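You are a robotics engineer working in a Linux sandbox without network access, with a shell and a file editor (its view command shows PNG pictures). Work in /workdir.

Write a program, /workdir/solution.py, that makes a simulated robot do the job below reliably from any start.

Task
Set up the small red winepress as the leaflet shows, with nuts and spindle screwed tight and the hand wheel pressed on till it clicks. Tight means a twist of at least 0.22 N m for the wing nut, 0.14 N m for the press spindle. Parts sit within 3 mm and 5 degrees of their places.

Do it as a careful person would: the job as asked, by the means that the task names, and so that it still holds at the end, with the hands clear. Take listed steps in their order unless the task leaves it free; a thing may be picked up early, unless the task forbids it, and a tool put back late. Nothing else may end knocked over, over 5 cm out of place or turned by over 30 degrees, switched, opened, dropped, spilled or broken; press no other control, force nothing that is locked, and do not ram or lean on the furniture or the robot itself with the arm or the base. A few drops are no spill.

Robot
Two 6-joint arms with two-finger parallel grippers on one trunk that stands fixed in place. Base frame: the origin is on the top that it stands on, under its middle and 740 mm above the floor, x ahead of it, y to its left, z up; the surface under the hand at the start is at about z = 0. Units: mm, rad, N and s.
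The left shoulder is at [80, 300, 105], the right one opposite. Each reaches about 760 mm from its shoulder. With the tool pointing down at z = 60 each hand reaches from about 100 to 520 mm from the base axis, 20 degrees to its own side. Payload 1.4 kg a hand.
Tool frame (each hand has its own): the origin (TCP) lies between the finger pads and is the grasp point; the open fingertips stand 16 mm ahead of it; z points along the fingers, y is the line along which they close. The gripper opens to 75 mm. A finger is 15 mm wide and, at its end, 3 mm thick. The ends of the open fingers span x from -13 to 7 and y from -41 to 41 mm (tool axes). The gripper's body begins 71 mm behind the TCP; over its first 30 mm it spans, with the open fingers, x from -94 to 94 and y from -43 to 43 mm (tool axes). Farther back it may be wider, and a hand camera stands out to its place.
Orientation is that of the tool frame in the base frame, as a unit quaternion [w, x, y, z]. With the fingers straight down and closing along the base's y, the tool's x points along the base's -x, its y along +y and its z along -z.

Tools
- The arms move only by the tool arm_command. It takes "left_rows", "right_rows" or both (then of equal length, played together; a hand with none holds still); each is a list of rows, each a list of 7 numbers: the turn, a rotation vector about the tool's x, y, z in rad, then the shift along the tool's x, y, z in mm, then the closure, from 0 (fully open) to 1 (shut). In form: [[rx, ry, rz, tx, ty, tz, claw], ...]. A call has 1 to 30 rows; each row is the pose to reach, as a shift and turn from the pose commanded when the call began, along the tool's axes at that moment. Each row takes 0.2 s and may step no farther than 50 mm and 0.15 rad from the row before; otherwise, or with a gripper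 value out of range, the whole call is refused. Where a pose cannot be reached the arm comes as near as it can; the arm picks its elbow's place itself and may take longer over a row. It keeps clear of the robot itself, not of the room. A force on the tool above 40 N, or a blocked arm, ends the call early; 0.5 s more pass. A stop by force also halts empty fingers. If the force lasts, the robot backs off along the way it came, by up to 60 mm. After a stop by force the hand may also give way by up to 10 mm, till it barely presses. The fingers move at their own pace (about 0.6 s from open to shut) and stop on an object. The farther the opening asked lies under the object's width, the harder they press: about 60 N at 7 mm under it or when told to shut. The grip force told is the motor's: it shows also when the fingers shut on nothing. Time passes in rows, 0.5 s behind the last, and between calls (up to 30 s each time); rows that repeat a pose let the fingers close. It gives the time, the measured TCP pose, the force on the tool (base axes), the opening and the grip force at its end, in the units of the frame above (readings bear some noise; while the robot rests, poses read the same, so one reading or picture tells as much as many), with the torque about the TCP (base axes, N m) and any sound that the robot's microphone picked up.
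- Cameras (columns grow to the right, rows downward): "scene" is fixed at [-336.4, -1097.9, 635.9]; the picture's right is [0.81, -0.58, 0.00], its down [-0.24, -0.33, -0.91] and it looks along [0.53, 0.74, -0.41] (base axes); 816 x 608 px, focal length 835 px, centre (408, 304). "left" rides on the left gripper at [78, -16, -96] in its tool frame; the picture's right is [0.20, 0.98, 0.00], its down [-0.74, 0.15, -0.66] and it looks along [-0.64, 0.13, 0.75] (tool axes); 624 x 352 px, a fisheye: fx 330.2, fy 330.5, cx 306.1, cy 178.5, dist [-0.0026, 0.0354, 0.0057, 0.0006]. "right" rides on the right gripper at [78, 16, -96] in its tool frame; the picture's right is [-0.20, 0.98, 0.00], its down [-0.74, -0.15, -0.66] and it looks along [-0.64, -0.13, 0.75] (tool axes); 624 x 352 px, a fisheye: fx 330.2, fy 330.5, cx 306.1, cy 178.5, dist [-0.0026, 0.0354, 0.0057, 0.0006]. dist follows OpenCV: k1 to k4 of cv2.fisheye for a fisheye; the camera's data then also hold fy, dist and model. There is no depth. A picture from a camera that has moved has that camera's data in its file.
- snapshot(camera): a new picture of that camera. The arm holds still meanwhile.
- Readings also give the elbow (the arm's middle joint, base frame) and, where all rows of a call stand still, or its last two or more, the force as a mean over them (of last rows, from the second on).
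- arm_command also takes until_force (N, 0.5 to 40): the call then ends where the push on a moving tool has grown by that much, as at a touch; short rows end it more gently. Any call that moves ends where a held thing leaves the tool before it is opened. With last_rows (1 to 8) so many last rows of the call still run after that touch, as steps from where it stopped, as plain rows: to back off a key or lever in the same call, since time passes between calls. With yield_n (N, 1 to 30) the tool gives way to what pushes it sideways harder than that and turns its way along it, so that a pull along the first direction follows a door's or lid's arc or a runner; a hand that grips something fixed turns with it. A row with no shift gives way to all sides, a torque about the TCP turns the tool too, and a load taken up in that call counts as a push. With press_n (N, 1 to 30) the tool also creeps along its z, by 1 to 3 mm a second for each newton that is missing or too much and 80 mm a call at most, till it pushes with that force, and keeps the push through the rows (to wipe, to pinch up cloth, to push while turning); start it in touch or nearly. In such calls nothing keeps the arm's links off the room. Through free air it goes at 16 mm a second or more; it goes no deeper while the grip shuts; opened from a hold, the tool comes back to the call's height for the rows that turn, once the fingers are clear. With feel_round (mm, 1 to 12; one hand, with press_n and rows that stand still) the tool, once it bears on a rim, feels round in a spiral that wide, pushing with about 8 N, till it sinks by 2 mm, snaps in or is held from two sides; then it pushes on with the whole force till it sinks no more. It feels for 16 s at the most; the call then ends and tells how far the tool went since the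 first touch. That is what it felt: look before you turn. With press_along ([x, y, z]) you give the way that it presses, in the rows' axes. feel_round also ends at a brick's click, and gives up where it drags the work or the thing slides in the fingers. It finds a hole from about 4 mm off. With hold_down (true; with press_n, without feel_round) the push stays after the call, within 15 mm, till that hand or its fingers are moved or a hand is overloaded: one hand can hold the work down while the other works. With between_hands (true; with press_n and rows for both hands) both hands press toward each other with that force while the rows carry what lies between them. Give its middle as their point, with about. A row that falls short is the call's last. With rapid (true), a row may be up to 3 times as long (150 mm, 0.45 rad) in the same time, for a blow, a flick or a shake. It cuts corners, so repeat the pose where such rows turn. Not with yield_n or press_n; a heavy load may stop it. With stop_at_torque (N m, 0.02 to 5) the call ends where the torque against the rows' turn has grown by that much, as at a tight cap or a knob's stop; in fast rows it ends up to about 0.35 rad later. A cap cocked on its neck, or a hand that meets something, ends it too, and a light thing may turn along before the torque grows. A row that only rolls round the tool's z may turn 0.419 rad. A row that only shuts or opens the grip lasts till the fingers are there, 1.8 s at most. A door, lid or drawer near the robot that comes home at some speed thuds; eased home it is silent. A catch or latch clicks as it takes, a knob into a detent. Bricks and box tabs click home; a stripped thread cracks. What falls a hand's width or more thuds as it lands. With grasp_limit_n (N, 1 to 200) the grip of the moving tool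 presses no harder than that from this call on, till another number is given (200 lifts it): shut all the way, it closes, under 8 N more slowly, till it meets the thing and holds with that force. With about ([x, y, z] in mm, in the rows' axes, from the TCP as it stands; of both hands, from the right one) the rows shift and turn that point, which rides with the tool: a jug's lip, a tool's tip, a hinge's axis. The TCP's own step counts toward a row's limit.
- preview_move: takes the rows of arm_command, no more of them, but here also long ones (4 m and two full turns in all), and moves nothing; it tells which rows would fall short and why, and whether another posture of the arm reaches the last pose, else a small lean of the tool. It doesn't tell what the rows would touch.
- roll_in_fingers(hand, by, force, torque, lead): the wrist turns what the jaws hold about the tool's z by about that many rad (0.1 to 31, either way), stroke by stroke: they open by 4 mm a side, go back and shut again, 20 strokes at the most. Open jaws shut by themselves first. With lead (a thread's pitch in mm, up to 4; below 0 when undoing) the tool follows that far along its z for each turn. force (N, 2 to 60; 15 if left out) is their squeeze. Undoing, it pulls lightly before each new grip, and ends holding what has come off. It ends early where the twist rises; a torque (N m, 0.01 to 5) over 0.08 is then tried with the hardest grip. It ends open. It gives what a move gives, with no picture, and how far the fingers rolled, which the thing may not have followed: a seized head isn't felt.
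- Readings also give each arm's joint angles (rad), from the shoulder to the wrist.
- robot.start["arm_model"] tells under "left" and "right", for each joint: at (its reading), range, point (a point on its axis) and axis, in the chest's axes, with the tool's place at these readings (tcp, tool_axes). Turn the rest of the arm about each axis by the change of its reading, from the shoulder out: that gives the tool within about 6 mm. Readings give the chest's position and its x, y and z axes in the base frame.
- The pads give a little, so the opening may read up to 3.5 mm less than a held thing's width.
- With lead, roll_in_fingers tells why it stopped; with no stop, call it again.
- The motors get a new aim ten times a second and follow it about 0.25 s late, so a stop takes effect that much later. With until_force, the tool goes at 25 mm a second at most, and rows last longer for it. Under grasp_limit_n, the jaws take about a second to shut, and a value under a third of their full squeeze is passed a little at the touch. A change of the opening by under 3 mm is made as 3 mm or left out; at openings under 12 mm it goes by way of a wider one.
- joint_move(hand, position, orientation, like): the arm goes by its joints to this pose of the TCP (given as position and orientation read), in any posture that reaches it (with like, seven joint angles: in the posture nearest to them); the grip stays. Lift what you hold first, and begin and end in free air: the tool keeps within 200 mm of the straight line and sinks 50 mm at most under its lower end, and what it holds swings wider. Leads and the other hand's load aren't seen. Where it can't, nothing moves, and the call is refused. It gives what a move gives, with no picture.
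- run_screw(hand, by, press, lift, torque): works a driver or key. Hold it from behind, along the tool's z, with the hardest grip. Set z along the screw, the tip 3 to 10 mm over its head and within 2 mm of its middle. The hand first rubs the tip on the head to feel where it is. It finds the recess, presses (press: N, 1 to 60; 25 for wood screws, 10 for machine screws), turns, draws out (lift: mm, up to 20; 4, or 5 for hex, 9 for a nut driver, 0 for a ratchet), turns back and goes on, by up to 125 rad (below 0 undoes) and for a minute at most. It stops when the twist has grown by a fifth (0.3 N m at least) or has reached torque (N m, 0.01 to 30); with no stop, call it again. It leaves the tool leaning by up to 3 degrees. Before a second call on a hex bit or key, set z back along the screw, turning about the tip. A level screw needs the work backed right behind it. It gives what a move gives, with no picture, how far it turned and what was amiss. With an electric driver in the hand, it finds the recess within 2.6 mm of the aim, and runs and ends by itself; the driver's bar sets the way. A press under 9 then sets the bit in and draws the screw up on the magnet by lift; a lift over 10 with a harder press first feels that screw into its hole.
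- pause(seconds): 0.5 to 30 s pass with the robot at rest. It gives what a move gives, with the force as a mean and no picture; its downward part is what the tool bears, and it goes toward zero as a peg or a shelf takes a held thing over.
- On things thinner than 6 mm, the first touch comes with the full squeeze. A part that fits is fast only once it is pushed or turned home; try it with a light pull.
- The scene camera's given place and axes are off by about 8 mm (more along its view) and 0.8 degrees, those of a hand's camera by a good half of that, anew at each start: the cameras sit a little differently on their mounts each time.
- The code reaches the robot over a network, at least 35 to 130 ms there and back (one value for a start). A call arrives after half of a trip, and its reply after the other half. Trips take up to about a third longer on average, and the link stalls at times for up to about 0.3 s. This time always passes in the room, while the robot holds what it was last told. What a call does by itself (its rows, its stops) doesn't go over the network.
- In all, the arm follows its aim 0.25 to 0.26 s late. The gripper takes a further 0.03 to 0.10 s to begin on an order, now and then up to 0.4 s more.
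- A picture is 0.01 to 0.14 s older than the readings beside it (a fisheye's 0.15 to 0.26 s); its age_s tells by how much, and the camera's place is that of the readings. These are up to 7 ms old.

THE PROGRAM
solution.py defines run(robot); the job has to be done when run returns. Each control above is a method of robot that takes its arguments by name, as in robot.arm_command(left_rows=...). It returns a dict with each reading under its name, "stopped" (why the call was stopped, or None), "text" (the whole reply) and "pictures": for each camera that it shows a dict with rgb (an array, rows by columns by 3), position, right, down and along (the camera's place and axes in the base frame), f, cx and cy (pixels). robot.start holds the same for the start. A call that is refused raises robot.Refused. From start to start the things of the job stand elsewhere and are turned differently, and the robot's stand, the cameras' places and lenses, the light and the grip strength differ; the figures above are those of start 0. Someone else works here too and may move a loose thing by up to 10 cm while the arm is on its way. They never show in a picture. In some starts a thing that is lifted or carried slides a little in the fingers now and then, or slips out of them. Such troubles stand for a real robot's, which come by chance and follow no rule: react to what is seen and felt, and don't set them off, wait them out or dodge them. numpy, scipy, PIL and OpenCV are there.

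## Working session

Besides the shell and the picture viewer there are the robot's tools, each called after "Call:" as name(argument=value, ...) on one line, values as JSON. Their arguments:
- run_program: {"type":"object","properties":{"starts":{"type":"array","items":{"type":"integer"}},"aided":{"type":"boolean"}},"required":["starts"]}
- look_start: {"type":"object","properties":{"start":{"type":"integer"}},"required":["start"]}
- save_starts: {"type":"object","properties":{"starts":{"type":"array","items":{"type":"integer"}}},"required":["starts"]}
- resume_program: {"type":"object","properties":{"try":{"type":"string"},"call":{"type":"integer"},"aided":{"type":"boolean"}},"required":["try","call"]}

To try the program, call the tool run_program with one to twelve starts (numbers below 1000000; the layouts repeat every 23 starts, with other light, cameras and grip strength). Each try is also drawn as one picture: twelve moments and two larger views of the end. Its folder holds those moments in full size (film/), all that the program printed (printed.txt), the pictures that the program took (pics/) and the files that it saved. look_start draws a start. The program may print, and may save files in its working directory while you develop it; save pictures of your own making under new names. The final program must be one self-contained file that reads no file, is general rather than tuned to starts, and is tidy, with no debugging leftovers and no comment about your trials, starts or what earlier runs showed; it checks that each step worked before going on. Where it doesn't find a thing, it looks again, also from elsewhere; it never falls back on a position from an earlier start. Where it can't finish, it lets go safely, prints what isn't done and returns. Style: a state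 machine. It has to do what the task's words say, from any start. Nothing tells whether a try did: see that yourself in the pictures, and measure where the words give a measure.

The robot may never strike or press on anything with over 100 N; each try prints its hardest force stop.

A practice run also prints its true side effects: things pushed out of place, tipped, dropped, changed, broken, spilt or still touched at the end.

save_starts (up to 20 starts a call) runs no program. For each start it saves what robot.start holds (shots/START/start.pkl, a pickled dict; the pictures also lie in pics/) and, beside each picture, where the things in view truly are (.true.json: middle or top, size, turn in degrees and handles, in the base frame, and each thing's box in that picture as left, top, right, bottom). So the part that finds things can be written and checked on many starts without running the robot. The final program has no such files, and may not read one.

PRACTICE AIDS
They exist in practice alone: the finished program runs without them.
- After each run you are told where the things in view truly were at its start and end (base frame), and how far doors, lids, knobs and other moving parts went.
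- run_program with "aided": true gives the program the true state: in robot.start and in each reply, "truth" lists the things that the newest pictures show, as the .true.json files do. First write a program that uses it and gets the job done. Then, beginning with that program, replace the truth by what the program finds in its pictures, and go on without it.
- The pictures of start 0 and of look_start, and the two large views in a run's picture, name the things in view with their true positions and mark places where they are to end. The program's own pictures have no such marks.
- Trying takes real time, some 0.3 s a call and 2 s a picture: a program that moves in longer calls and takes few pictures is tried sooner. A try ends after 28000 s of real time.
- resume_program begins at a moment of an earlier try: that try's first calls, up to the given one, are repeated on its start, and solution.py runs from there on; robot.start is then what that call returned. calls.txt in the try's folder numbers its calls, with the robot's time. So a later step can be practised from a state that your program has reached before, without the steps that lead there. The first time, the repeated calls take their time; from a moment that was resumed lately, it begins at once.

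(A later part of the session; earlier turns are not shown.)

```bash
cd /workdir && cat src/60_arm.py src/78_parts.py
```

```text
# ---------------------------------------------------------------------------
# Driving a soft arm with friction
# ---------------------------------------------------------------------------

FULL_OPENING = 75.0
STIFFNESS = np.array([80.0, 80.0, 80.0, 10.0, 10.0, 10.0]) * 1000
SLACK = np.array([0.12, 0.12, 0.15, 0.2, 0.2, 0.2]) * DEG
READING_NOISE = np.full(6, 0.03 * DEG)
MOUNTS = {1: motion([78, -16, -96, -0.599, -0.488, 1.304]), -1: motion([78, 16, -96, -0.516, -0.633, 1.690])}
SWINGS = lattice([1], *[(-1, 1)] * 5) * [1.0, 1.5, 1.5, 1.5, 1.5, 1.2] * DEG
ORIGIN = np.zeros(3)


class Trouble(Exception):
    """Something didn't go as it should; the state machine decides what follows."""


def paced(path, speeds):
    """Rows along a joint path, at about the given mm a row for each leg, eased at both ends."""
    poses = forward(path, 0)
    steps = six_vector(inv(poses[:-1]) @ poses[1:])
    times = np.r_[0, np.cumsum(np.maximum(norm(steps[:, :3]), 330 * norm(steps[:, 3:])) / speeds + 1e-6)]
    rows = int(times[-1]) + 4
    rates = np.minimum(1, np.minimum(np.arange(1, rows + 1) / 2, np.arange(rows, 0, -1) ** 1.5 / 8))
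    at = times[-1] * np.cumsum(rates) / rates.sum()
    return np.stack([np.interp(at, times, joint) for joint in path.T], 1)


def within_limits(q, margin):
    return np.clip(q, JOINT_LOW + margin, JOINT_HIGH - margin)


def give(frames, point):
    """How far each joint's aim has to lie beyond the joint for a point of the tool to press down with 1 N."""
    return -jacobian(frames, apply(frames[-1], point))[..., 2] / STIFFNESS


class Friction:
    """Learns how far each joint's aim has to lead the joint: friction, sag and the load's weight."""

    def __init__(self):
        self.belief = Belief()
        band, growth = np.array([0.22, 0.3, 0.3, 0.4, 0.4, 0.3]), np.array([0, 0.1, 0.07, 0.1, 0.1, 0.1])
        self.model = self.belief.add(np.r_[band, growth, np.zeros(12)] * DEG,
                                     np.repeat([0.12, 0.04, 0.15, 0.06], 6) * DEG)
        self.weight = self.belief.add(np.zeros(1), [0.0])

    def terms(self, q, direction):
        load = gravity_torque(q)
        factors = np.stack([direction, direction * np.abs(load), np.ones_like(q), load], -2)
        lift = -give(links(q, 0), ORIGIN)
        return np.concatenate([factors[..., k, None, :] * np.eye(6) for k in range(4)] + [lift[..., None]], -1)

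    def lead(self, q, direction):
        return self.terms(q, direction + 0 * q) @ np.r_[self.model.value, self.weight.value]

    def learn(self, q, direction, lead, spread):
        weight = np.diag(np.ones(6) / spread ** 2)
        surprise = np.clip(lead - self.lead(q, direction), -5 * spread, 5 * spread)
        self.belief.loosen(self.model, np.repeat([0.01, 0, 0.04, 0], 6) * DEG)
        self.belief.update([[(self.terms(q, direction), weight, weight @ surprise)]])

    def expect_load(self, spread):
        self.belief.reset(self.weight, np.zeros(1), [spread])


class Arm:
    def __init__(self, robot, belief, hand):
        self.robot, self.belief, self.hand = robot, belief, hand
        self.side = 1 if hand == "left" else -1
        base = Frame(belief, None, belief.add(np.eye(4), [8, 8, 8, 0.03, 0.03, 0.03]))
        flex, flex_spread = np.array([[0, 0.7, 0.95, 7, 13, 13], [0.1, 0.4, 0.4, 2, 3, 4]]) / 1000
        errors = belief.add(np.r_[np.zeros(6), flex], np.r_[np.full(6, 0.035), flex_spread])
        self.tool = Tool(base, self.side, errors, belief.add(np.zeros(6), SLACK), self.joints(robot.start))
        self.eye = Frame(belief, self.tool, belief.add(MOUNTS[self.side], [3, 3, 5, 0.006, 0.006, 0.006]))
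        self.friction, self.wood = Friction(), np.zeros(3)
        self.reply, self.held, self.claw = robot.start, None, 0.0
        self.forget_aim()

    q = property(lambda self: self.tool.q)
    pose = property(lambda self: self.tool.pose)
    opening = property(lambda self: self.reply[self.hand + "_opening"])
    twist = property(lambda self: self.reply[self.hand + "_ft_torque"][2])
    base = property(lambda self: np.array([60.0, 300.0 * self.side, 0.0]))

    def joints(self, reply):
        q = np.array(reply[self.hand + "_joint angles"], float)[[0, 1, 3, 4, 5, 6]]
        return (q - [0, 0, 0, 0, np.pi / 2, 0]) * [-self.side, 1, 1, 1, -self.side, -self.side]

    def read(self, reply):
        q = self.joints(reply)
        self.belief.fade(self.tool.slack, np.exp(-norm(q - self.q) / 1.5), SLACK)
        self.belief.loosen(self.tool.slack, READING_NOISE)
        self.reply, self.tool.q = reply, q

    def forget_aim(self):
        """Rows count from the commanded pose; after a stop that is only known roughly."""
        self.aim, self.aim_known, self.direction = self.q, False, np.zeros(6)

    def fix_aim(self):
        """In free air, a joint move makes the commanded pose known again."""
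        if self.aim_known:
            return
        aim = within_limits(self.aim, 0.02)
        pose = forward(aim, self.side)
        x, y, z, w = Rotation.from_matrix(pose[:3, :3]).as_quat().tolist()
        try:
            self.read(self.robot.joint_move(hand=self.hand, position=pose[:3, 3].tolist(), orientation=[w, x, y, z]))
            self.aim, self.aim_known = aim, True
        except self.robot.Refused:
            pass

    def send(self, aims, **options):
        """Plays joint aims as rows, split where a step or a call would be too long."""
        aims = np.r_[[self.aim], within_limits(aims, 0.005)]
        poses = forward(aims, self.side)
        steps = six_vector(inv(poses[:-1]) @ poses[1:])
        parts = np.maximum(norm(steps[:, :3]) / 46, norm(steps[:, 3:]) / 0.14).astype(int) + 1
        aims = np.concatenate([np.linspace(a, b, n + 1)[1:] for a, b, n in zip(aims, aims[1:], parts)])
        for chunk in np.array_split(aims, -(-len(aims) // 30)):
            steps = six_vector(inv(forward(self.aim, self.side)) @ forward(chunk, self.side))
            rows = np.c_[steps[:, 3:], steps[:, :3], np.full(len(steps), self.claw)].tolist()
            try:
                reply = self.robot.arm_command(**{self.hand + "_rows": rows}, **options)
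            except self.robot.Refused as refusal:
                raise Trouble(f"a move of the {self.hand} arm was refused: {refusal}")
            self.read(reply)
            self.aim = chunk[-1]
            if reply["stopped"] or any("out of reach" in key for key in reply):
                self.forget_aim()
                raise Trouble(f"the {self.hand} arm stopped short: {reply['stopped'] or 'out of reach'}")

    def lead_for(self, rows):
        """The aims that take the joints along the rows against their friction."""
        directions, last = [], self.q
        for q in rows:
            self.direction = np.clip(self.direction + (q - last) / (0.08 * DEG), -1, 1)
            directions.append(self.direction)
            last = q
        return rows + self.friction.lead(rows, np.array(directions))

    def bear(self, rows, point, forces, swings=0.0):
        """Follows rows while a point of the tool presses down with the given forces.

        Meanwhile all joints swing to and fro, which keeps them from sticking and rocks the tool about that point.
        """
        frames = self.tool.frames(rows[-1])
        swing = SWINGS[norm(SWINGS @ jacobian(frames, apply(frames[-1], point))[:, :3]).argmin()]
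        beats = swings * (-1) ** (np.arange(len(rows)) // 2)
        self.direction = np.zeros(6)
        bends = forces[:, None] * give(self.tool.frames(rows), point)
        self.send(rows + self.friction.lead(rows, self.direction) + bends + np.outer(beats, swing))

    def settle(self, q, point):
        """In free air, a swing that dies down leaves the joints nearer to their aims than a plain move does."""
        self.bear(np.tile(q, (18, 1)), point, np.zeros(18), np.r_[np.linspace(1, 0.2, 17), 0])
        self.friction.learn(self.q, self.direction, self.aim - self.q, 0.17 * DEG)

    def follow(self, path, speed=32, free=True):
        """Runs along a joint path. In free air the arm has to arrive, and its lag is learnt from."""
        rows, aim_known = paced(np.r_[[self.q], path], speed), self.aim_known
        self.send(self.lead_for(np.r_[rows, rows[-1:]]))
        if free and norm((self.tool.pose_at(within_limits(rows[-1], 0.01)) - self.pose)[:3, 3]) > 24 - 10 * aim_known:
            raise Trouble(f"the {self.hand} arm is held back")
        if free:
            spread = np.where(np.abs(self.direction) > 0.99, 0.25, 0.7) * DEG
            self.friction.learn(self.q, self.direction, self.aim - self.q, spread)

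    def straight(self, pose, start=None):
        """The joint path on which the tool goes straight to a pose."""
        return self.tool.joints_for(between(self.pose if start is None else start, pose, np.linspace(0, 1, 13)[1:]))

    def relax(self):
        """Takes the strain off the joints, so that the tool stays where it is and pushes nothing."""
        self.direction = np.zeros(6)
        self.send(np.linspace(self.aim, self.q + self.friction.lead(self.q, self.direction), 3)[1:])

    def grip(self, opening, force=200):
        self.claw = float(np.clip(1 - opening / FULL_OPENING, 0, 1))
        self.send([self.aim] * 2, grasp_limit_n=force)

    def still_picture(self):
        """A picture that keeps its camera's place when the arm moves on."""
        return self.snapshot(types.SimpleNamespace(pose=self.eye.pose, local=self.eye.local))

    def snapshot(self, eye=None):
        data = self.robot.snapshot(camera=self.hand)["pictures"][self.hand]
        return Picture(data, eye or self.eye, self.opening, self.wood)
# ---------------------------------------------------------------------------
# How each part is held, where it goes and how it gets there
# ---------------------------------------------------------------------------

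def spins(count):
    return turn(2, np.arange(count) * 2 * np.pi / count)


def key(z, xy=(0, 0), twist=0, down=0):
    """A pose relative to a seat (mm, degrees), with the force that the hand presses down with there (N)."""
    return np.array([*xy, z, 0, 0, twist * DEG, down], float)


def feel(rim, depth, twist=0, down=1.5):
    """Comes down on a rim without a push, and then presses on into it, turning to and fro."""
    return [key(rim - 1), key(rim - 2, twist=twist, down=down), key(rim - depth, twist=-twist, down=down)]


class Pinch(typing.NamedTuple):
    """The fingers close on a point of a part along `azimuth`, turned by `tilt` about the part's x axis.

    The point lies `depth` ahead of the TCP. For a pinch that only just holds, the fingertips `sink` on to the table.
    """
    point: tuple
    azimuth: float
    width: float
    depth: float
    tilt: float = 0
    sink: float = 0
    leeway: float = 3


class Hold:
    """A pinch, with the tool pitched about the line along which the fingers close."""

    def __init__(self, pinch, pitch, fit_to_seat=False):
        self.pinch = (shift(*pinch.point) @ turn(0, pinch.tilt * DEG) @ turn(2, (pinch.azimuth - 90) * DEG)
                      @ turn(1, np.pi - pitch))
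        self.pose, self.pitch, self.fit_to_seat = self.pinch @ shift(z=-pinch.depth), pitch, fit_to_seat
        self.width, self.sink, self.leeway = pinch.width, pinch.sink, pinch.leeway
        self.opening = min(FULL_OPENING, pinch.width + 15 - pinch.sink)
        self.cost = norm(np.array(pinch.point[:2])) / 70 + pinch.sink

    def fits(self, opening):
        return self.width - 3 - self.leeway < opening < self.width + self.leeway


class Part:
    """One step of the leaflet.

    `seats` lie in the frame of `base`. The part looks the same after each of the `twins` and fits its
    seat after each of the `turns`. `entry` leads through free air to just above the seat or its rim.
    `catch` finds the way past that rim, to below the height `caught`, with aims `stride` apart. `home`
    leads on to below the height `deep`, where the part is let go. The tool pitches by up to `pitch`
    degrees at the seat; the `spare` pinches serve only to move the part on the table. Once in, the part
    can lean by about `lean` rad.
    """

    def __init__(self, base, seats, twins, pinches, entry, home, catch=(), caught=2.2, deep=2.2, stride=0.0,
                 turns=None, spare=(), pitch=70, force=200, lift=16, lean=0.003):
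        self.base, self.seats, self.force, self.lift = base, seats, force, lift
        self.play = np.array([0.4, 0.4, 0.4, lean, lean, 0.03])
        self.caught, self.deep, self.stride = caught, deep, stride
        self.twins, self.turns = twins, twins if turns is None else turns
        self.entry, self.catch, self.home = (np.reshape(keys, (-1, 7)) for keys in (entry, catch, home))
        self.course = np.r_[self.entry, self.catch[-1:], self.home[-1:]]
        self.course[:, 2] = self.course[:, 2].clip(0)
        self.holds = [Hold(pinch, angle * DEG, pinch in pinches and abs(angle) <= pitch)
                      for pinch in (*pinches, *spare) for angle in span(130, 5)]


class Thread:
    """How a screwed part is turned: the pinches to take it by, and the twist at which it is surely tight."""

    def __init__(self, lead, twins, pinches, opening, snug, tight):
        self.lead, self.twins, self.pinches, self.opening = lead, twins, pinches, opening
        self.snug, self.tight = snug, tight


class Berth:
    """A seat, with the turn in which a part goes into it."""

    def __init__(self, base, seat, turned):
        self.base, self.seat, self.turned = base, seat, turned

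    frame = property(lambda self: self.base.pose @ self.seat)

    def pose(self, keys):
        return self.frame @ motion(keys[..., :6]) @ self.turned

    def place(self, thing):
        """A thing's pose as a key."""
        return np.r_[six_vector(inv(self.frame) @ thing.pose @ inv(self.turned)), 0]

    def offset(self, thing):
        """How far a thing is beside its seat and above it (mm), and how far it leans (rad)."""
        T = inv(self.frame) @ thing.pose
        return norm(T[:2, 3]), T[2, 3], angle_between(T[:3, 2], UP)

    def on_axis(self, thing):
        """The pose of a thing that stands straight over its seat, at the height and turn that it has."""
        T = inv(self.frame) @ thing.pose
        return self.frame @ shift(z=T[2, 3]) @ turn(2, heading(T[:, 0]))


ROUND = spins(24)
STUD_RIM = STUD_TOP - SHOULDER_Z
PLUNGER_SEAT = PLATE_TOP + PARCEL_HEIGHT + 1
SPINDLE_SEAT = PLUNGER_SEAT + PLUNGER_HEIGHT - SHOULDER_Z
SPINDLE_RIM = YOKE_HEIGHT - SPINDLE_SEAT
PARTS = {
    "beaker": Part("press", [shift(*BEAKER_SPOT, SPOT_TOP)], ROUND, [Pinch((0, 0, 28), 0, 53, 10)], force=20,
                   entry=[key(12, (-11, -11)), key(2, (-11, -11)), key(2)], home=[key(-1), key(-1, down=0.5)]),
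    "ring": Part("press", [shift(z=TRAY_FLOOR)], spins(8), [Pinch((47.3, 0, 15), azimuth, 18.6, 10) for azimuth in (0, 180)],
                 entry=[key(16), key(7)], home=[*feel(4, 3, 2, 1), key(-1, down=1)], stride=0.8),
    "parcel": Part("press", [shift(z=PLATE_TOP)], ROUND, [Pinch((0, 0, 23), 0, 58, 10)], force=4,
                   entry=[key(26), key(4)], home=[key(-1), key(-1, down=0.5)]),
    "stave": Part("ring", spins(8) @ shift(x=SLOT_RADIUS), spins(2), [Pinch((0, 0, 78), 0, 12, 8), Pinch((0, 0, 78), 90, 26, 11)],
                  lift=28, entry=[key(33), key(25.5)], catch=feel(RING_HEIGHT, 6, down=2), caught=19, stride=1.6,
                  home=[key(3, down=1.5)], deep=15, lean=0.015),
    "hoop": Part("ring", [shift(z=STAVE_LENGTH - HOOP_SKIRT)], spins(8),
                 [Pinch((50.4, 0, 14.5), azimuth, 15, 11) for azimuth in (0, 180)], entry=[key(24), key(16.5)],
                 catch=feel(HOOP_SKIRT, 4, 2, 1), caught=11.5, stride=0.8, home=[key(7, down=1)], deep=9.5),
    "plunger": Part("press", [shift(z=PLUNGER_SEAT)], ROUND, [Pinch((0, 0, 57), 0, 27.8, 10)],
                    entry=[key(63), key(30), key(5)], home=[key(-1), key(-1, down=0.5)], deep=3),
    "yoke": Part("press", [shift(z=SHOULDER_Z) @ turn(2, np.pi / 2)], spins(2),
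                 [Pinch((x, 0, 9), 90, 27.8, 11) for x in (0, -35, 35, -70, 70)], entry=[key(34), key(29.5)],
                 catch=feel(STUD_RIM, 6, 1), caught=22.5, stride=0.8, home=[key(0, down=1.5)], deep=10),
    "nut": Part("press", shift(y=np.array([-POST_Y, POST_Y]), z=SHOULDER_Z + YOKE_HEIGHT), spins(2),
                [Pinch((0, 0, 15), 0, 37.6, 12), Pinch((0, 0, 15), 0, 37.6, 17.5, sink=4)],
                spare=[Pinch((0, 0, 10.9), azimuth, 18, 12, tilt=90, leeway=7) for azimuth in (90, -90)],
                turns=ROUND, pitch=115, entry=[key(21), key(15)], catch=feel(STUD_RIM - YOKE_HEIGHT, 4, 4),
                caught=10.4, stride=0.8, home=[key(7, twist=-15, down=1.5)], deep=10.4),
    "spindle": Part("yoke", [shift(z=SPINDLE_SEAT)], spins(2), [Pinch((0, 0, 56.5), 0, 29, 10)], turns=ROUND, pitch=115,
                    spare=[Pinch((0, 0, 8), 0, 13.5, 13), Pinch((0, 0, 28), 0, 13.5, 12)],
                    entry=[key(SPINDLE_RIM + 9), key(SPINDLE_RIM + 3.5)], catch=feel(SPINDLE_RIM, 5, 4),
                    caught=SPINDLE_RIM - 1.4, stride=0.8, home=[key(SPINDLE_RIM - 6, twist=-15, down=1.5)],
                    deep=SPINDLE_RIM - 1.4),
    "wheel": Part("spindle", [shift(z=HEX_TOP)], ROUND, [Pinch((0, 0, 8), 0, 58, 12)], entry=[key(22), key(16.5)],
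                  catch=feel(PEG_TOP - HEX_TOP - 1, 5, 4), caught=11, stride=0.8, home=[key(2, down=3)], deep=11),
}
THREADS = {
    "nut": Thread(1.25, spins(2), [Pinch((0, 0, 16), 0, 37.6, 11), Pinch((-13, 0, 17), 90, 3.4, 12)], 56, 0.22, 0.34),
    "spindle": Thread(2.5, spins(72), [Pinch((0, 0, 56.5), 90, 28, 10)], 46, 0.18, 0.27),
}
```

```bash
cd /workdir && cat src/80_plans.py src/75_paths.py
```

```text
# ---------------------------------------------------------------------------
# Choosing arms, holds and postures
# ---------------------------------------------------------------------------

FINGER_EDGE = np.array([6.5, 0.0, 16.0])
FINGERTIP = np.array([0.0, 0.0, 14.0])
THUMB_OPENING = 31.0
CLICK_FORCES = np.arange(6.0, 49, 6)


def descent(*heights):
    return shift(z=np.array(heights, float))


class Plan:
    """Which arm takes which thing by which hold, and where to: a seat, or a spot on the table."""

    def __init__(self, cost, hand, thing, twin, hold):
        self.cost, self.hand, self.thing, self.twin, self.hold = cost, hand, thing, twin, hold
        self.spot = None


class Planner:
    def __init__(self, scene, hands):
        self.scene, self.hands = scene, hands
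        self.random = np.random.default_rng(0)

    def strain(self, hand, poses, opening, thing=None, lenient=False):
        """How awkward each row of tool poses is; infinite where one is out of reach or the hand is in the table.

        Given the thing that is handled, the room round the whole arm counts too.
        """
        balls = hand_balls(hand.arm.side, opening)
        lowest = (poses[..., 2, :3] @ balls[:, :3].T + poses[..., 2, 3:] - balls[:, 3]).min((-1, -2))
        q = hand.arm.tool.joints_for(poses)
        slack = joint_room(q).min(-1) + 0.03 * lenient
        reached = (slack > 0.03) & (lowest > -2 * lenient)
        cost = np.where(reached, 0.1 / slack.clip(0.03), np.inf)
        for tried in hand.tried:
            cost += 2 * np.exp(-(norm(q - tried).min(-1) / 0.3) ** 2)
        if thing and reached.any():
            room = hand.room(q[reached].reshape(-1, 6), opening, [thing], True) + 2 * lenient
            room = room.reshape(reached.sum(), -1).min(1)
            cost[reached] += np.where(room > 0.5, 6 / (room.clip(0) + 1), np.inf)
        return cost

    def holds(self, hand, thing, to_seat):
        """The holds in which the hand touches the part with its pads alone."""
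        holds = [hold for hold in PARTS[thing.kind].holds if hold.fit_to_seat or not to_seat]
        for hold in holds:
            balls = hand_balls(hand.arm.side, hold.opening)
            if (thing.shape.distance(apply(hold.pose, balls[:, :3])) - balls[:, 3]).min() > 2:
                yield hold

    def seatings(self, hand, thing, grasp, width, seat, lenient=False):
        """The strain of putting a part into a seat, for each of the turns in which it fits."""
        part = PARTS[thing.kind]
        poses = Berth(self.scene.one(part.base), seat, part.turns[:, None]).pose(part.course) @ grasp
        return self.strain(hand, poses, width + 8, thing, lenient)

    def berth_for_load(self, hand, seat):
        """The best way into the seat for what the hand holds; None if there is none."""
        thing = hand.arm.held
        part = PARTS[thing.kind]
        costs = self.seatings(hand, thing, inv(thing.local.value), hand.hold.width, seat, lenient=True)
        if np.isfinite(costs.min()):
            return Berth(self.scene.one(part.base), seat, part.turns[costs.argmin()])

    def pickings(self, hand, thing, poses, hold, roughly=False):
        """The strain of taking a part that lies at some poses, for each of its twins; `roughly` skips the room round it."""
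        part = PARTS[thing.kind]
        grasps = poses[..., None, :, :] @ part.twins @ hold.pose
        pitch = np.arccos(-grasps[..., 2, 2].clip(-1, 1))
        usable = (np.abs(grasps[..., 2, 1]) < 0.4) & (pitch < (26 if hold.sink else 71) * DEG)
        cost = np.full(usable.shape, np.inf)
        if usable.any():
            course = descent(0, part.lift) @ grasps[usable][:, None]
            cost[usable] = self.strain(hand, course, hold.opening, None if roughly else thing)
        return cost + 0.75 * pitch ** 2 + hold.cost

    def endings(self, thing, seat):
        """The arms and holds with which a part can be put into the seat, with their strain."""
        endings = [(hand, hold, self.seatings(hand, thing, hold.pose, hold.width, seat).min() + 0.75 * hold.pitch ** 2)
                   for hand in self.hands for hold in self.holds(hand, thing, True)]
        return [ending for ending in endings if np.isfinite(ending[2])]

    def hardest(self, thing, seats):
        """The index of the seat that is hardest to get at; it is filled while there is most room."""
        def ease(seat):
            return sum(np.exp(-strain - 2 * hold.pitch ** 2) for _, hold, strain in self.endings(thing, seat)
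                       if hold.width == PARTS[thing.kind].holds[0].width)
        return int(np.argmin([ease(seat) for seat in seats])) if len(seats) > 2 else 0

    def best_pick(self, thing, pose, endings):
        plans = [Plan(np.inf, None, thing, None, None)]
        for hand, hold, strain in endings:
            costs = self.pickings(hand, thing, pose, hold)
            plans.append(Plan(strain + costs.min(), hand, thing, PARTS[thing.kind].twins[costs.argmin()], hold))
        return min(plans, key=lambda plan: plan.cost)

    def clearance(self, thing, poses, enough):
        """The free space round a thing in each of some poses on the table."""
        skin = apply(poses, thing.shape.skin[::5])
        room = np.minimum(self.scene.distance(skin, enough, [thing]), STAND.distance(skin))
        return np.minimum(room, self.scene.bench.inset(skin) + 15).min(-1)

    def free_spots(self, thing):
        """For each way to lay a thing down: free poses on the table and how cramped they are."""
        for rest, _ in STEADY_RESTS[thing.kind]:
            middle = apply(rest, thing.shape.middle) * [1, 1, 0]
            x, y, yaw = self.random.uniform((130, -600, -np.pi), (560, 700, np.pi), (5000, 3)).T
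            poses = shift(x, y) @ turn(2, yaw) @ shift(*-middle) @ rest
            bare = self.scene.bench.bare(apply(poses, thing.shape.skin[::5])).min(-1)
            room = self.clearance(thing, poses, 50)
            free = room > 20
            yield poses[free], (50 - room[free]) / 20 + 2 * (bare[free] < 8)

    def spot_for_load(self, hand):
        """Where the hand can lay down what it holds."""
        thing = hand.arm.held
        for spots, cramped in self.free_spots(thing):
            spots = (spots[:, None] @ PARTS[thing.kind].twins[:2]).reshape(-1, 4, 4)
            poses = hand.tool_pose(descent(0, 20) @ spots[:, None])
            costs = np.repeat(cramped, 2) + self.strain(hand, poses, hand.hold.opening, lenient=True) + 10 * np.abs(poses[:, 0, 2, 1])
            costs += norm((poses[:, 0] - hand.arm.pose)[:, :2, 3]) / 300
            best = np.argsort(costs)[:80]
            costs = costs[best] + self.strain(hand, poses[best], hand.hold.opening, thing, lenient=True)
            if np.isfinite(costs.min(initial=np.inf)):
                return spots[best[costs.argmin()]]
        raise Trouble(f"there is no place to lay the {thing.kind} down")

    def first_legs(self, thing):
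        """Some easy and some less easy ways to take a thing, wherever it is to go."""
        plans = [Plan(cost, hand, thing, twin, hold) for hand in self.hands for hold in self.holds(hand, thing, False)
                 for cost, twin in zip(self.pickings(hand, thing, thing.pose, hold), PARTS[thing.kind].twins)
                 if np.isfinite(cost)]
        plans.sort(key=lambda plan: plan.cost)
        return [plans[k] for k in np.unique(np.geomspace(1, len(plans), 20).astype(int) - 1)] if plans else []

    def detour(self, thing, endings):
        """The best way to lay a thing down elsewhere, from where it can go to its seat, and the cost of both legs."""
        legs, best, least = self.first_legs(thing), None, np.inf
        for spots, cramped in self.free_spots(thing) if legs and endings else ():
            useful = sorted(endings, key=lambda ending: ending[2] + self.pickings(
                ending[0], thing, spots[:60], ending[1], roughly=True).min(initial=np.inf))[:14]
            courses = np.array([descent(0, 20) @ spots[:, None] @ leg.twin @ leg.hold.pose for leg in legs])
            there = np.array([leg.cost + self.strain(leg.hand, course, leg.hold.opening) for leg, course in zip(legs, courses)])
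            there += 0.75 * np.arccos(-courses[:, :, 0, 2, 2].clip(-1, 1)) ** 2
            hopeful = np.argsort(there.min(0) + cramped)[:1200]
            onward = np.min([strain + self.pickings(hand, thing, spots[hopeful], hold, True).min(1)
                             for hand, hold, strain in useful], 0)
            for k in hopeful[np.argsort((there.min(0) + cramped)[hopeful] + onward)[:30]]:
                onward = cramped[k] + self.best_pick(thing, spots[k], useful).cost
                for leg, course, cost in zip(legs, courses[:, k], there[:, k] + onward):
                    if cost < least:
                        cost += self.strain(leg.hand, course[None], leg.hold.opening, thing)[0]
                        if cost < least:
                            best, least, leg.spot = leg, cost, spots[k] @ leg.twin
            if best:
                break
        return best, least

    def plan(self, things, seat):
        """The next carry that takes one of the things to the seat or nearer to it; None if there is none."""
        endings = self.endings(things[0], seat)
        plan = min((self.best_pick(thing, thing.pose, endings) for thing in things), key=lambda plan: plan.cost)
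        if plan.cost > 7:
            for thing in things:
                detour, cost = self.detour(thing, endings)
                if cost + 2 < plan.cost:
                    return detour
        return plan if np.isfinite(plan.cost) else None

    def hook(self, hand, thing, way):
        """The shut fingertips' poses just behind the nearest wall of a thing that is to go along `way`."""
        azimuth, pitch, roll = lattice(span(20, 20), np.arange(5, 66, 10), span(105, 15)).T * DEG
        turned = turn(2, heading(-way) + azimuth) @ turn(1, np.pi - pitch) @ turn(2, roll) @ shift(z=-16)
        balls = hand_balls(hand.arm.side, 0)[:2 * len(FINGER_BALLS)]
        fingers = apply(turned, balls[:, :3])
        lifts = shift(z=2.5 - (fingers[..., 2] - balls[:, 3]).min(1))
        places = shift(*(thing.middle * [1, 1, 0] - span(thing.shape.radius + 30, 4)[:, None] * way).T)
        poses = places @ (lifts @ turned)[:, None]
        gaps = (thing.shape.distance(apply(inv(thing.pose) @ poses, balls[:, :3])) - balls[:, 3]).min(-1)
        behind = np.logical_or.accumulate(gaps < -1, 1) & (gaps > 4)
        return poses[np.arange(len(poses)), behind.argmax(1)][behind.any(1)], pitch[behind.any(1)]

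    def drag(self, thing):
        """The hand, the hooking pose and the shift that draw a thing to where it is easier to take."""
        best, least = None, np.inf
        for hand, angle in itertools.product(self.hands, span(180, 20)[1:] * DEG):
            way = apply(turn(2, angle), unit((hand.arm.base - thing.middle) * [1, 1, 0]))
            shifts = np.arange(0, 131, 10)[:, None] * way
            room = self.clearance(thing, shift(*shifts.T) @ thing.pose, 30)
            reach = norm((thing.middle + shifts - hand.arm.base)[:, :2])
            free = np.minimum.accumulate(room) > min(2, room[0] - 1)
            gain = np.where(free, room / 12 - np.abs(reach - 400) / 40, -np.inf)
            if gain[3:].max() > gain[0]:
                pull = shifts[3 + gain[3:].argmax()]
                poses, pitch = self.hook(hand, thing, way)
                course = np.array([shift(z=25), np.eye(4), shift(*pull / 2), shift(*pull)]) @ poses[:, None]
                costs = self.strain(hand, course, 0, thing) + 3 * pitch ** 2 - gain[3:].max()
                if costs.min(initial=np.inf) < least:
                    best, least = (hand, poses[costs.argmin()], pull), costs.min()
        return best

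    def window(self, thing):
        """The hand, its grips and the range of bearings that give the longest strokes on a screwed part."""
        thread, axis = THREADS[thing.kind], shift(*thing.pose[:3, 3])
        best, most = None, 0
        for hand, pitch in itertools.product(self.hands, np.arange(20, 66, 5) * DEG):
            bearings = heading(thing.middle - hand.arm.base) + span(175, 5) * DEG
            grips = np.array([turn(2, (90 - pinch.azimuth) * DEG) @ Hold(pinch, pitch).pose for pinch in thread.pinches])
            free = self.strain(hand, axis @ turn(2, bearings)[:, None] @ grips, thread.opening, thing) < 2.5
            for run in np.split(np.arange(len(free)), np.flatnonzero(np.diff(free)) + 1):
                score = min(len(run), 27) - 4 * pitch
                if free[run[0]] and score > most:
                    best, most = (hand, grips, bearings[run[0]], bearings[run[-1]]), score
        if not best:
            raise Trouble(f"no hand can turn the {thing.kind}")
        return best

    def thumb(self, wheel):
        """The hand and the pose, relative to the wheel's web, in which two fingertips can press hardest."""
        azimuth, pitch = lattice(span(180, 10)[1:], np.arange(15, 61, 5)).T * DEG
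        turned = turn(2, azimuth) @ turn(1, np.pi - pitch) @ shift(*-FINGER_EDGE)
        web, options = apply(wheel.pose, WEB_TOP * UP), []
        for hand in self.hands:
            poses = shift(*web) @ descent(14, -4) @ turned[:, None]
            q = hand.arm.tool.joints_for(shift(*web) @ turned)
            bend = give(hand.arm.tool.frames(q), FINGER_EDGE)
            force = (CLICK_FORCES * (joint_room(q[:, None] + CLICK_FORCES[:, None] * bend[:, None]) > 0.01)).max(1)
            costs = self.strain(hand, poses, THUMB_OPENING, wheel) - force / 4 + 100 * norm(bend)
            options.append((costs.min(), hand, turned[costs.argmin()]))
        cost, hand, pose = min(options, key=lambda option: option[0])
        if not np.isfinite(cost):
            raise Trouble("no hand can press on the wheel")
        return hand, pose
# ---------------------------------------------------------------------------
# Paths that keep clear of the table, the things and the robot itself
# ---------------------------------------------------------------------------

WIDE = 28.0
HIGH = np.array([0, -0.35, 1.25, 1.3, 0, 0])
SMALL_SHIFTS = shift(*(9 * unit(lattice((-1, 0, 1), (-1, 0, 1), (0, 1))[np.arange(18) != 8] * 1.0)).T)
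SMALL_TURNS = np.concatenate([shift(z=3) @ turn(axis, [-0.08, 0.08]) for axis in range(3)])


def hand_balls(side, opening):
    finger = FINGER_BALLS + [0, opening / 2, 0, 0]
    return np.r_[finger, finger * [1, -1, 1, 1], HAND_BALLS, [CAMERA_BALL * [1, side, 1, 1]]]


def joint_line(a, b):
    return np.linspace(a, b, int(np.abs((b - a) * [2, 2, 2, 1, 1, 0.6]).max() / 0.08) + 2)[1:]


class Pilot:
    """Moves one arm through the scene."""

    def __init__(self, scene, arm):
        self.scene, self.arm = scene, arm
        self.other = next(other for other in scene.arms if other is not arm)
        self.random = np.random.default_rng(0)

    def room(self, q, opening, but=(), grasping=False):
        """The least free space round the arm, and what it carries, in each posture."""
        arm, scene = self.arm, self.scene
        hand = hand_balls(arm.side, opening)
        if arm.held and not grasping:
            hand = np.r_[hand, np.c_[apply(arm.held.local.value, arm.held.shape.skin), np.zeros(150)]]
        frames = arm.tool.frames(q)
        groups = [(6, hand), (3, LINK_BALLS[3]), (2, LINK_BALLS[2]), (1, LINK_BALLS[1])]
        points = np.concatenate([apply(frames[link], balls[:, :3]) for link, balls in groups], 1)
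        radii = np.concatenate([balls[:, 3] for _, balls in groups])
        above = points[..., 2] - radii
        if grasping:
            above[:, radii < 1] *= 6
        free = np.minimum(above - scene.bench.height(points), scene.distance(points, 80, (*but, arm.held)) - radii)
        coarse = np.flatnonzero((radii[:-3] > 5) | (np.arange(len(radii) - 3) % 5 == 0))
        robot = STAND.distance(points[:, coarse])
        robot[:, :-5] = np.minimum(robot[:, :-5], UPPER_ARM.distance(apply(inv(frames[1]), points[:, coarse[:-5]])))
        if not grasping:
            robot = np.minimum(robot, self.room_from_other(points[:, coarse]))
        return np.minimum(free.min(1), (robot - radii[coarse]).min(1)).clip(None, WIDE)

    def room_from_other(self, points):
        frames = self.other.tool.frames(self.other.q)
        groups = [*LINK_BALLS.items(), (6, np.array([(0, 0, -20, 60), (-44, 0, -90, 75), (70, 0, -100, 40)]))]
        centres = np.concatenate([apply(frames[link], balls[:, :3]) for link, balls in groups])
        return (norm(points[..., None, :] - centres) - np.concatenate([balls[:, 3] for _, balls in groups])).min(-1)

    def way_out(self, q):
        """Small steps that lead from a posture up and away into wide free space."""
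        tool, opening = self.arm.tool, self.arm.opening
        path, room = [q], self.room(q[None], opening)[0]
        while room < WIDE and len(path) < 25:
            pose = tool.pose_at(path[-1])
            moves = np.r_[SMALL_SHIFTS, about(pose[:3, 3], SMALL_TURNS)]
            options = within_limits(tool.joints_for(moves @ pose), 0.03)
            rooms = self.room(options, opening)
            rises = tool.pose_at(options)[:, 2, 3] - pose[2, 3]
            best = np.argmax(rooms + 0.25 * rises - 3 * norm(options - path[-1]))
            path.append(options[best])
            room = rooms[best]

    def bridge(self, start, goal):
        """The shortest free path over random raised postures; legs are checked as they are needed."""
        opening = self.arm.opening
        needed = min(WIDE - 6, self.room(np.array([start, goal]), opening).min() - 2)
        for scatter in (0.1, 0.25, 0.4):
            nodes = start + self.random.uniform(-0.1, 1.1, (80, 1)) * (goal - start)
            nodes[:, 1:4] += self.random.uniform(0, 1.1, (80, 1)) * (HIGH - nodes)[:, 1:4]
            nodes = within_limits(nodes + self.random.normal(0, scatter, nodes.shape), 0.05)
            nodes = np.r_[[start, goal], nodes[self.room(nodes, opening) >= WIDE]]
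            lengths = norm((nodes[:, None] - nodes) * [2, 2, 2, 1, 1, 0.6]) + 0.2
            free = set()
            for _ in range(80):
                _, before = dijkstra(lengths, indices=1, return_predecessors=True)
                stops = [0]
                while before[stops[-1]] >= 0:
                    stops.append(before[stops[-1]])
                legs = list(zip(stops, stops[1:]))
                for i, j in [leg for leg in legs if leg not in free]:
                    if self.room(joint_line(nodes[i], nodes[j]), opening).min() < needed:
                        lengths[i, j] = lengths[j, i] = 0
                        break
                    free.add((i, j))
                else:
                    if legs:
                        return np.concatenate([joint_line(nodes[i], nodes[j]) for i, j in legs])
                    break
        raise Trouble(f"the {self.arm.hand} arm finds no free path")

    def run(self, path):
        self.arm.follow(path, np.clip(1.3 * self.room(path, self.arm.opening), 8, 36))

    def withdraw(self):
        path = self.way_out(self.arm.q)
        if len(path) > 1:
            self.run(path[1:])

    def travel(self, goal):
        """Goes to a posture, by the shortest way if that is no tighter than its ends."""
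        arm = self.arm
        goal = within_limits(goal, 0.02)
        if self.room(arm.q[None], arm.opening)[0] < 4:
            self.withdraw()
        path = joint_line(arm.q, goal)
        rooms = self.room(np.r_[[arm.q], path], arm.opening)
        if rooms.min() < min(rooms[0], rooms[-1]) - 1 or (rooms < WIDE - 6).sum() > 5:
            out, back = self.way_out(arm.q), self.way_out(goal)[::-1]
            path = np.r_[out[1:], self.bridge(out[-1], back[0]), back[1:]]
        self.run(path)

    def viewpoint(self, point, distance, pitch, unlike=()):
        """A free posture whose camera sees a point from about `pitch` above, unlike the given directions."""
        arm = self.arm
        azimuth, down, roll, extra = lattice(span(180, 20)[1:], pitch + span(15, 15), span(180, 20)[1:], (0, 60, 140)).T
        sights = shift(*point) @ turn(2, azimuth * DEG) @ turn(1, (90 + down) * DEG) @ shift(z=-distance - extra)
        q = arm.tool.joints_for(sights @ turn(2, roll * DEG) @ turn(0, -0.27) @ inv(arm.eye.local.value))
        cost = 0.3 * norm(q - arm.q) + np.abs(down - pitch) / 30 + extra / 50
        for direction in unlike:
            cost += 3 * np.abs(sights[:, :3, 2] @ direction) ** 2
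        order = [k for k in np.argsort(cost) if joint_room(q[k]) > 0.08]
        for chosen in np.array_split(np.array(order[:300], int), 10) if len(order) >= 10 else ():
            lines = np.linspace(sights[chosen, :3, 3], point + 45 * -sights[chosen, :3, 2], 14, axis=1)
            clear = np.minimum(self.scene.distance(lines, 10, [self.other.held]), self.room_from_other(lines) + 35)
            good = chosen[(clear.min(1) > 3) & (self.room(q[chosen], arm.opening) > WIDE - 6)]
            if len(good):
                return q[good[0]]

    def park(self):
        if np.abs(self.arm.q - mirrored(PARK, self.arm.side)).max() > 0.1:
            self.travel(mirrored(PARK, self.arm.side))
```

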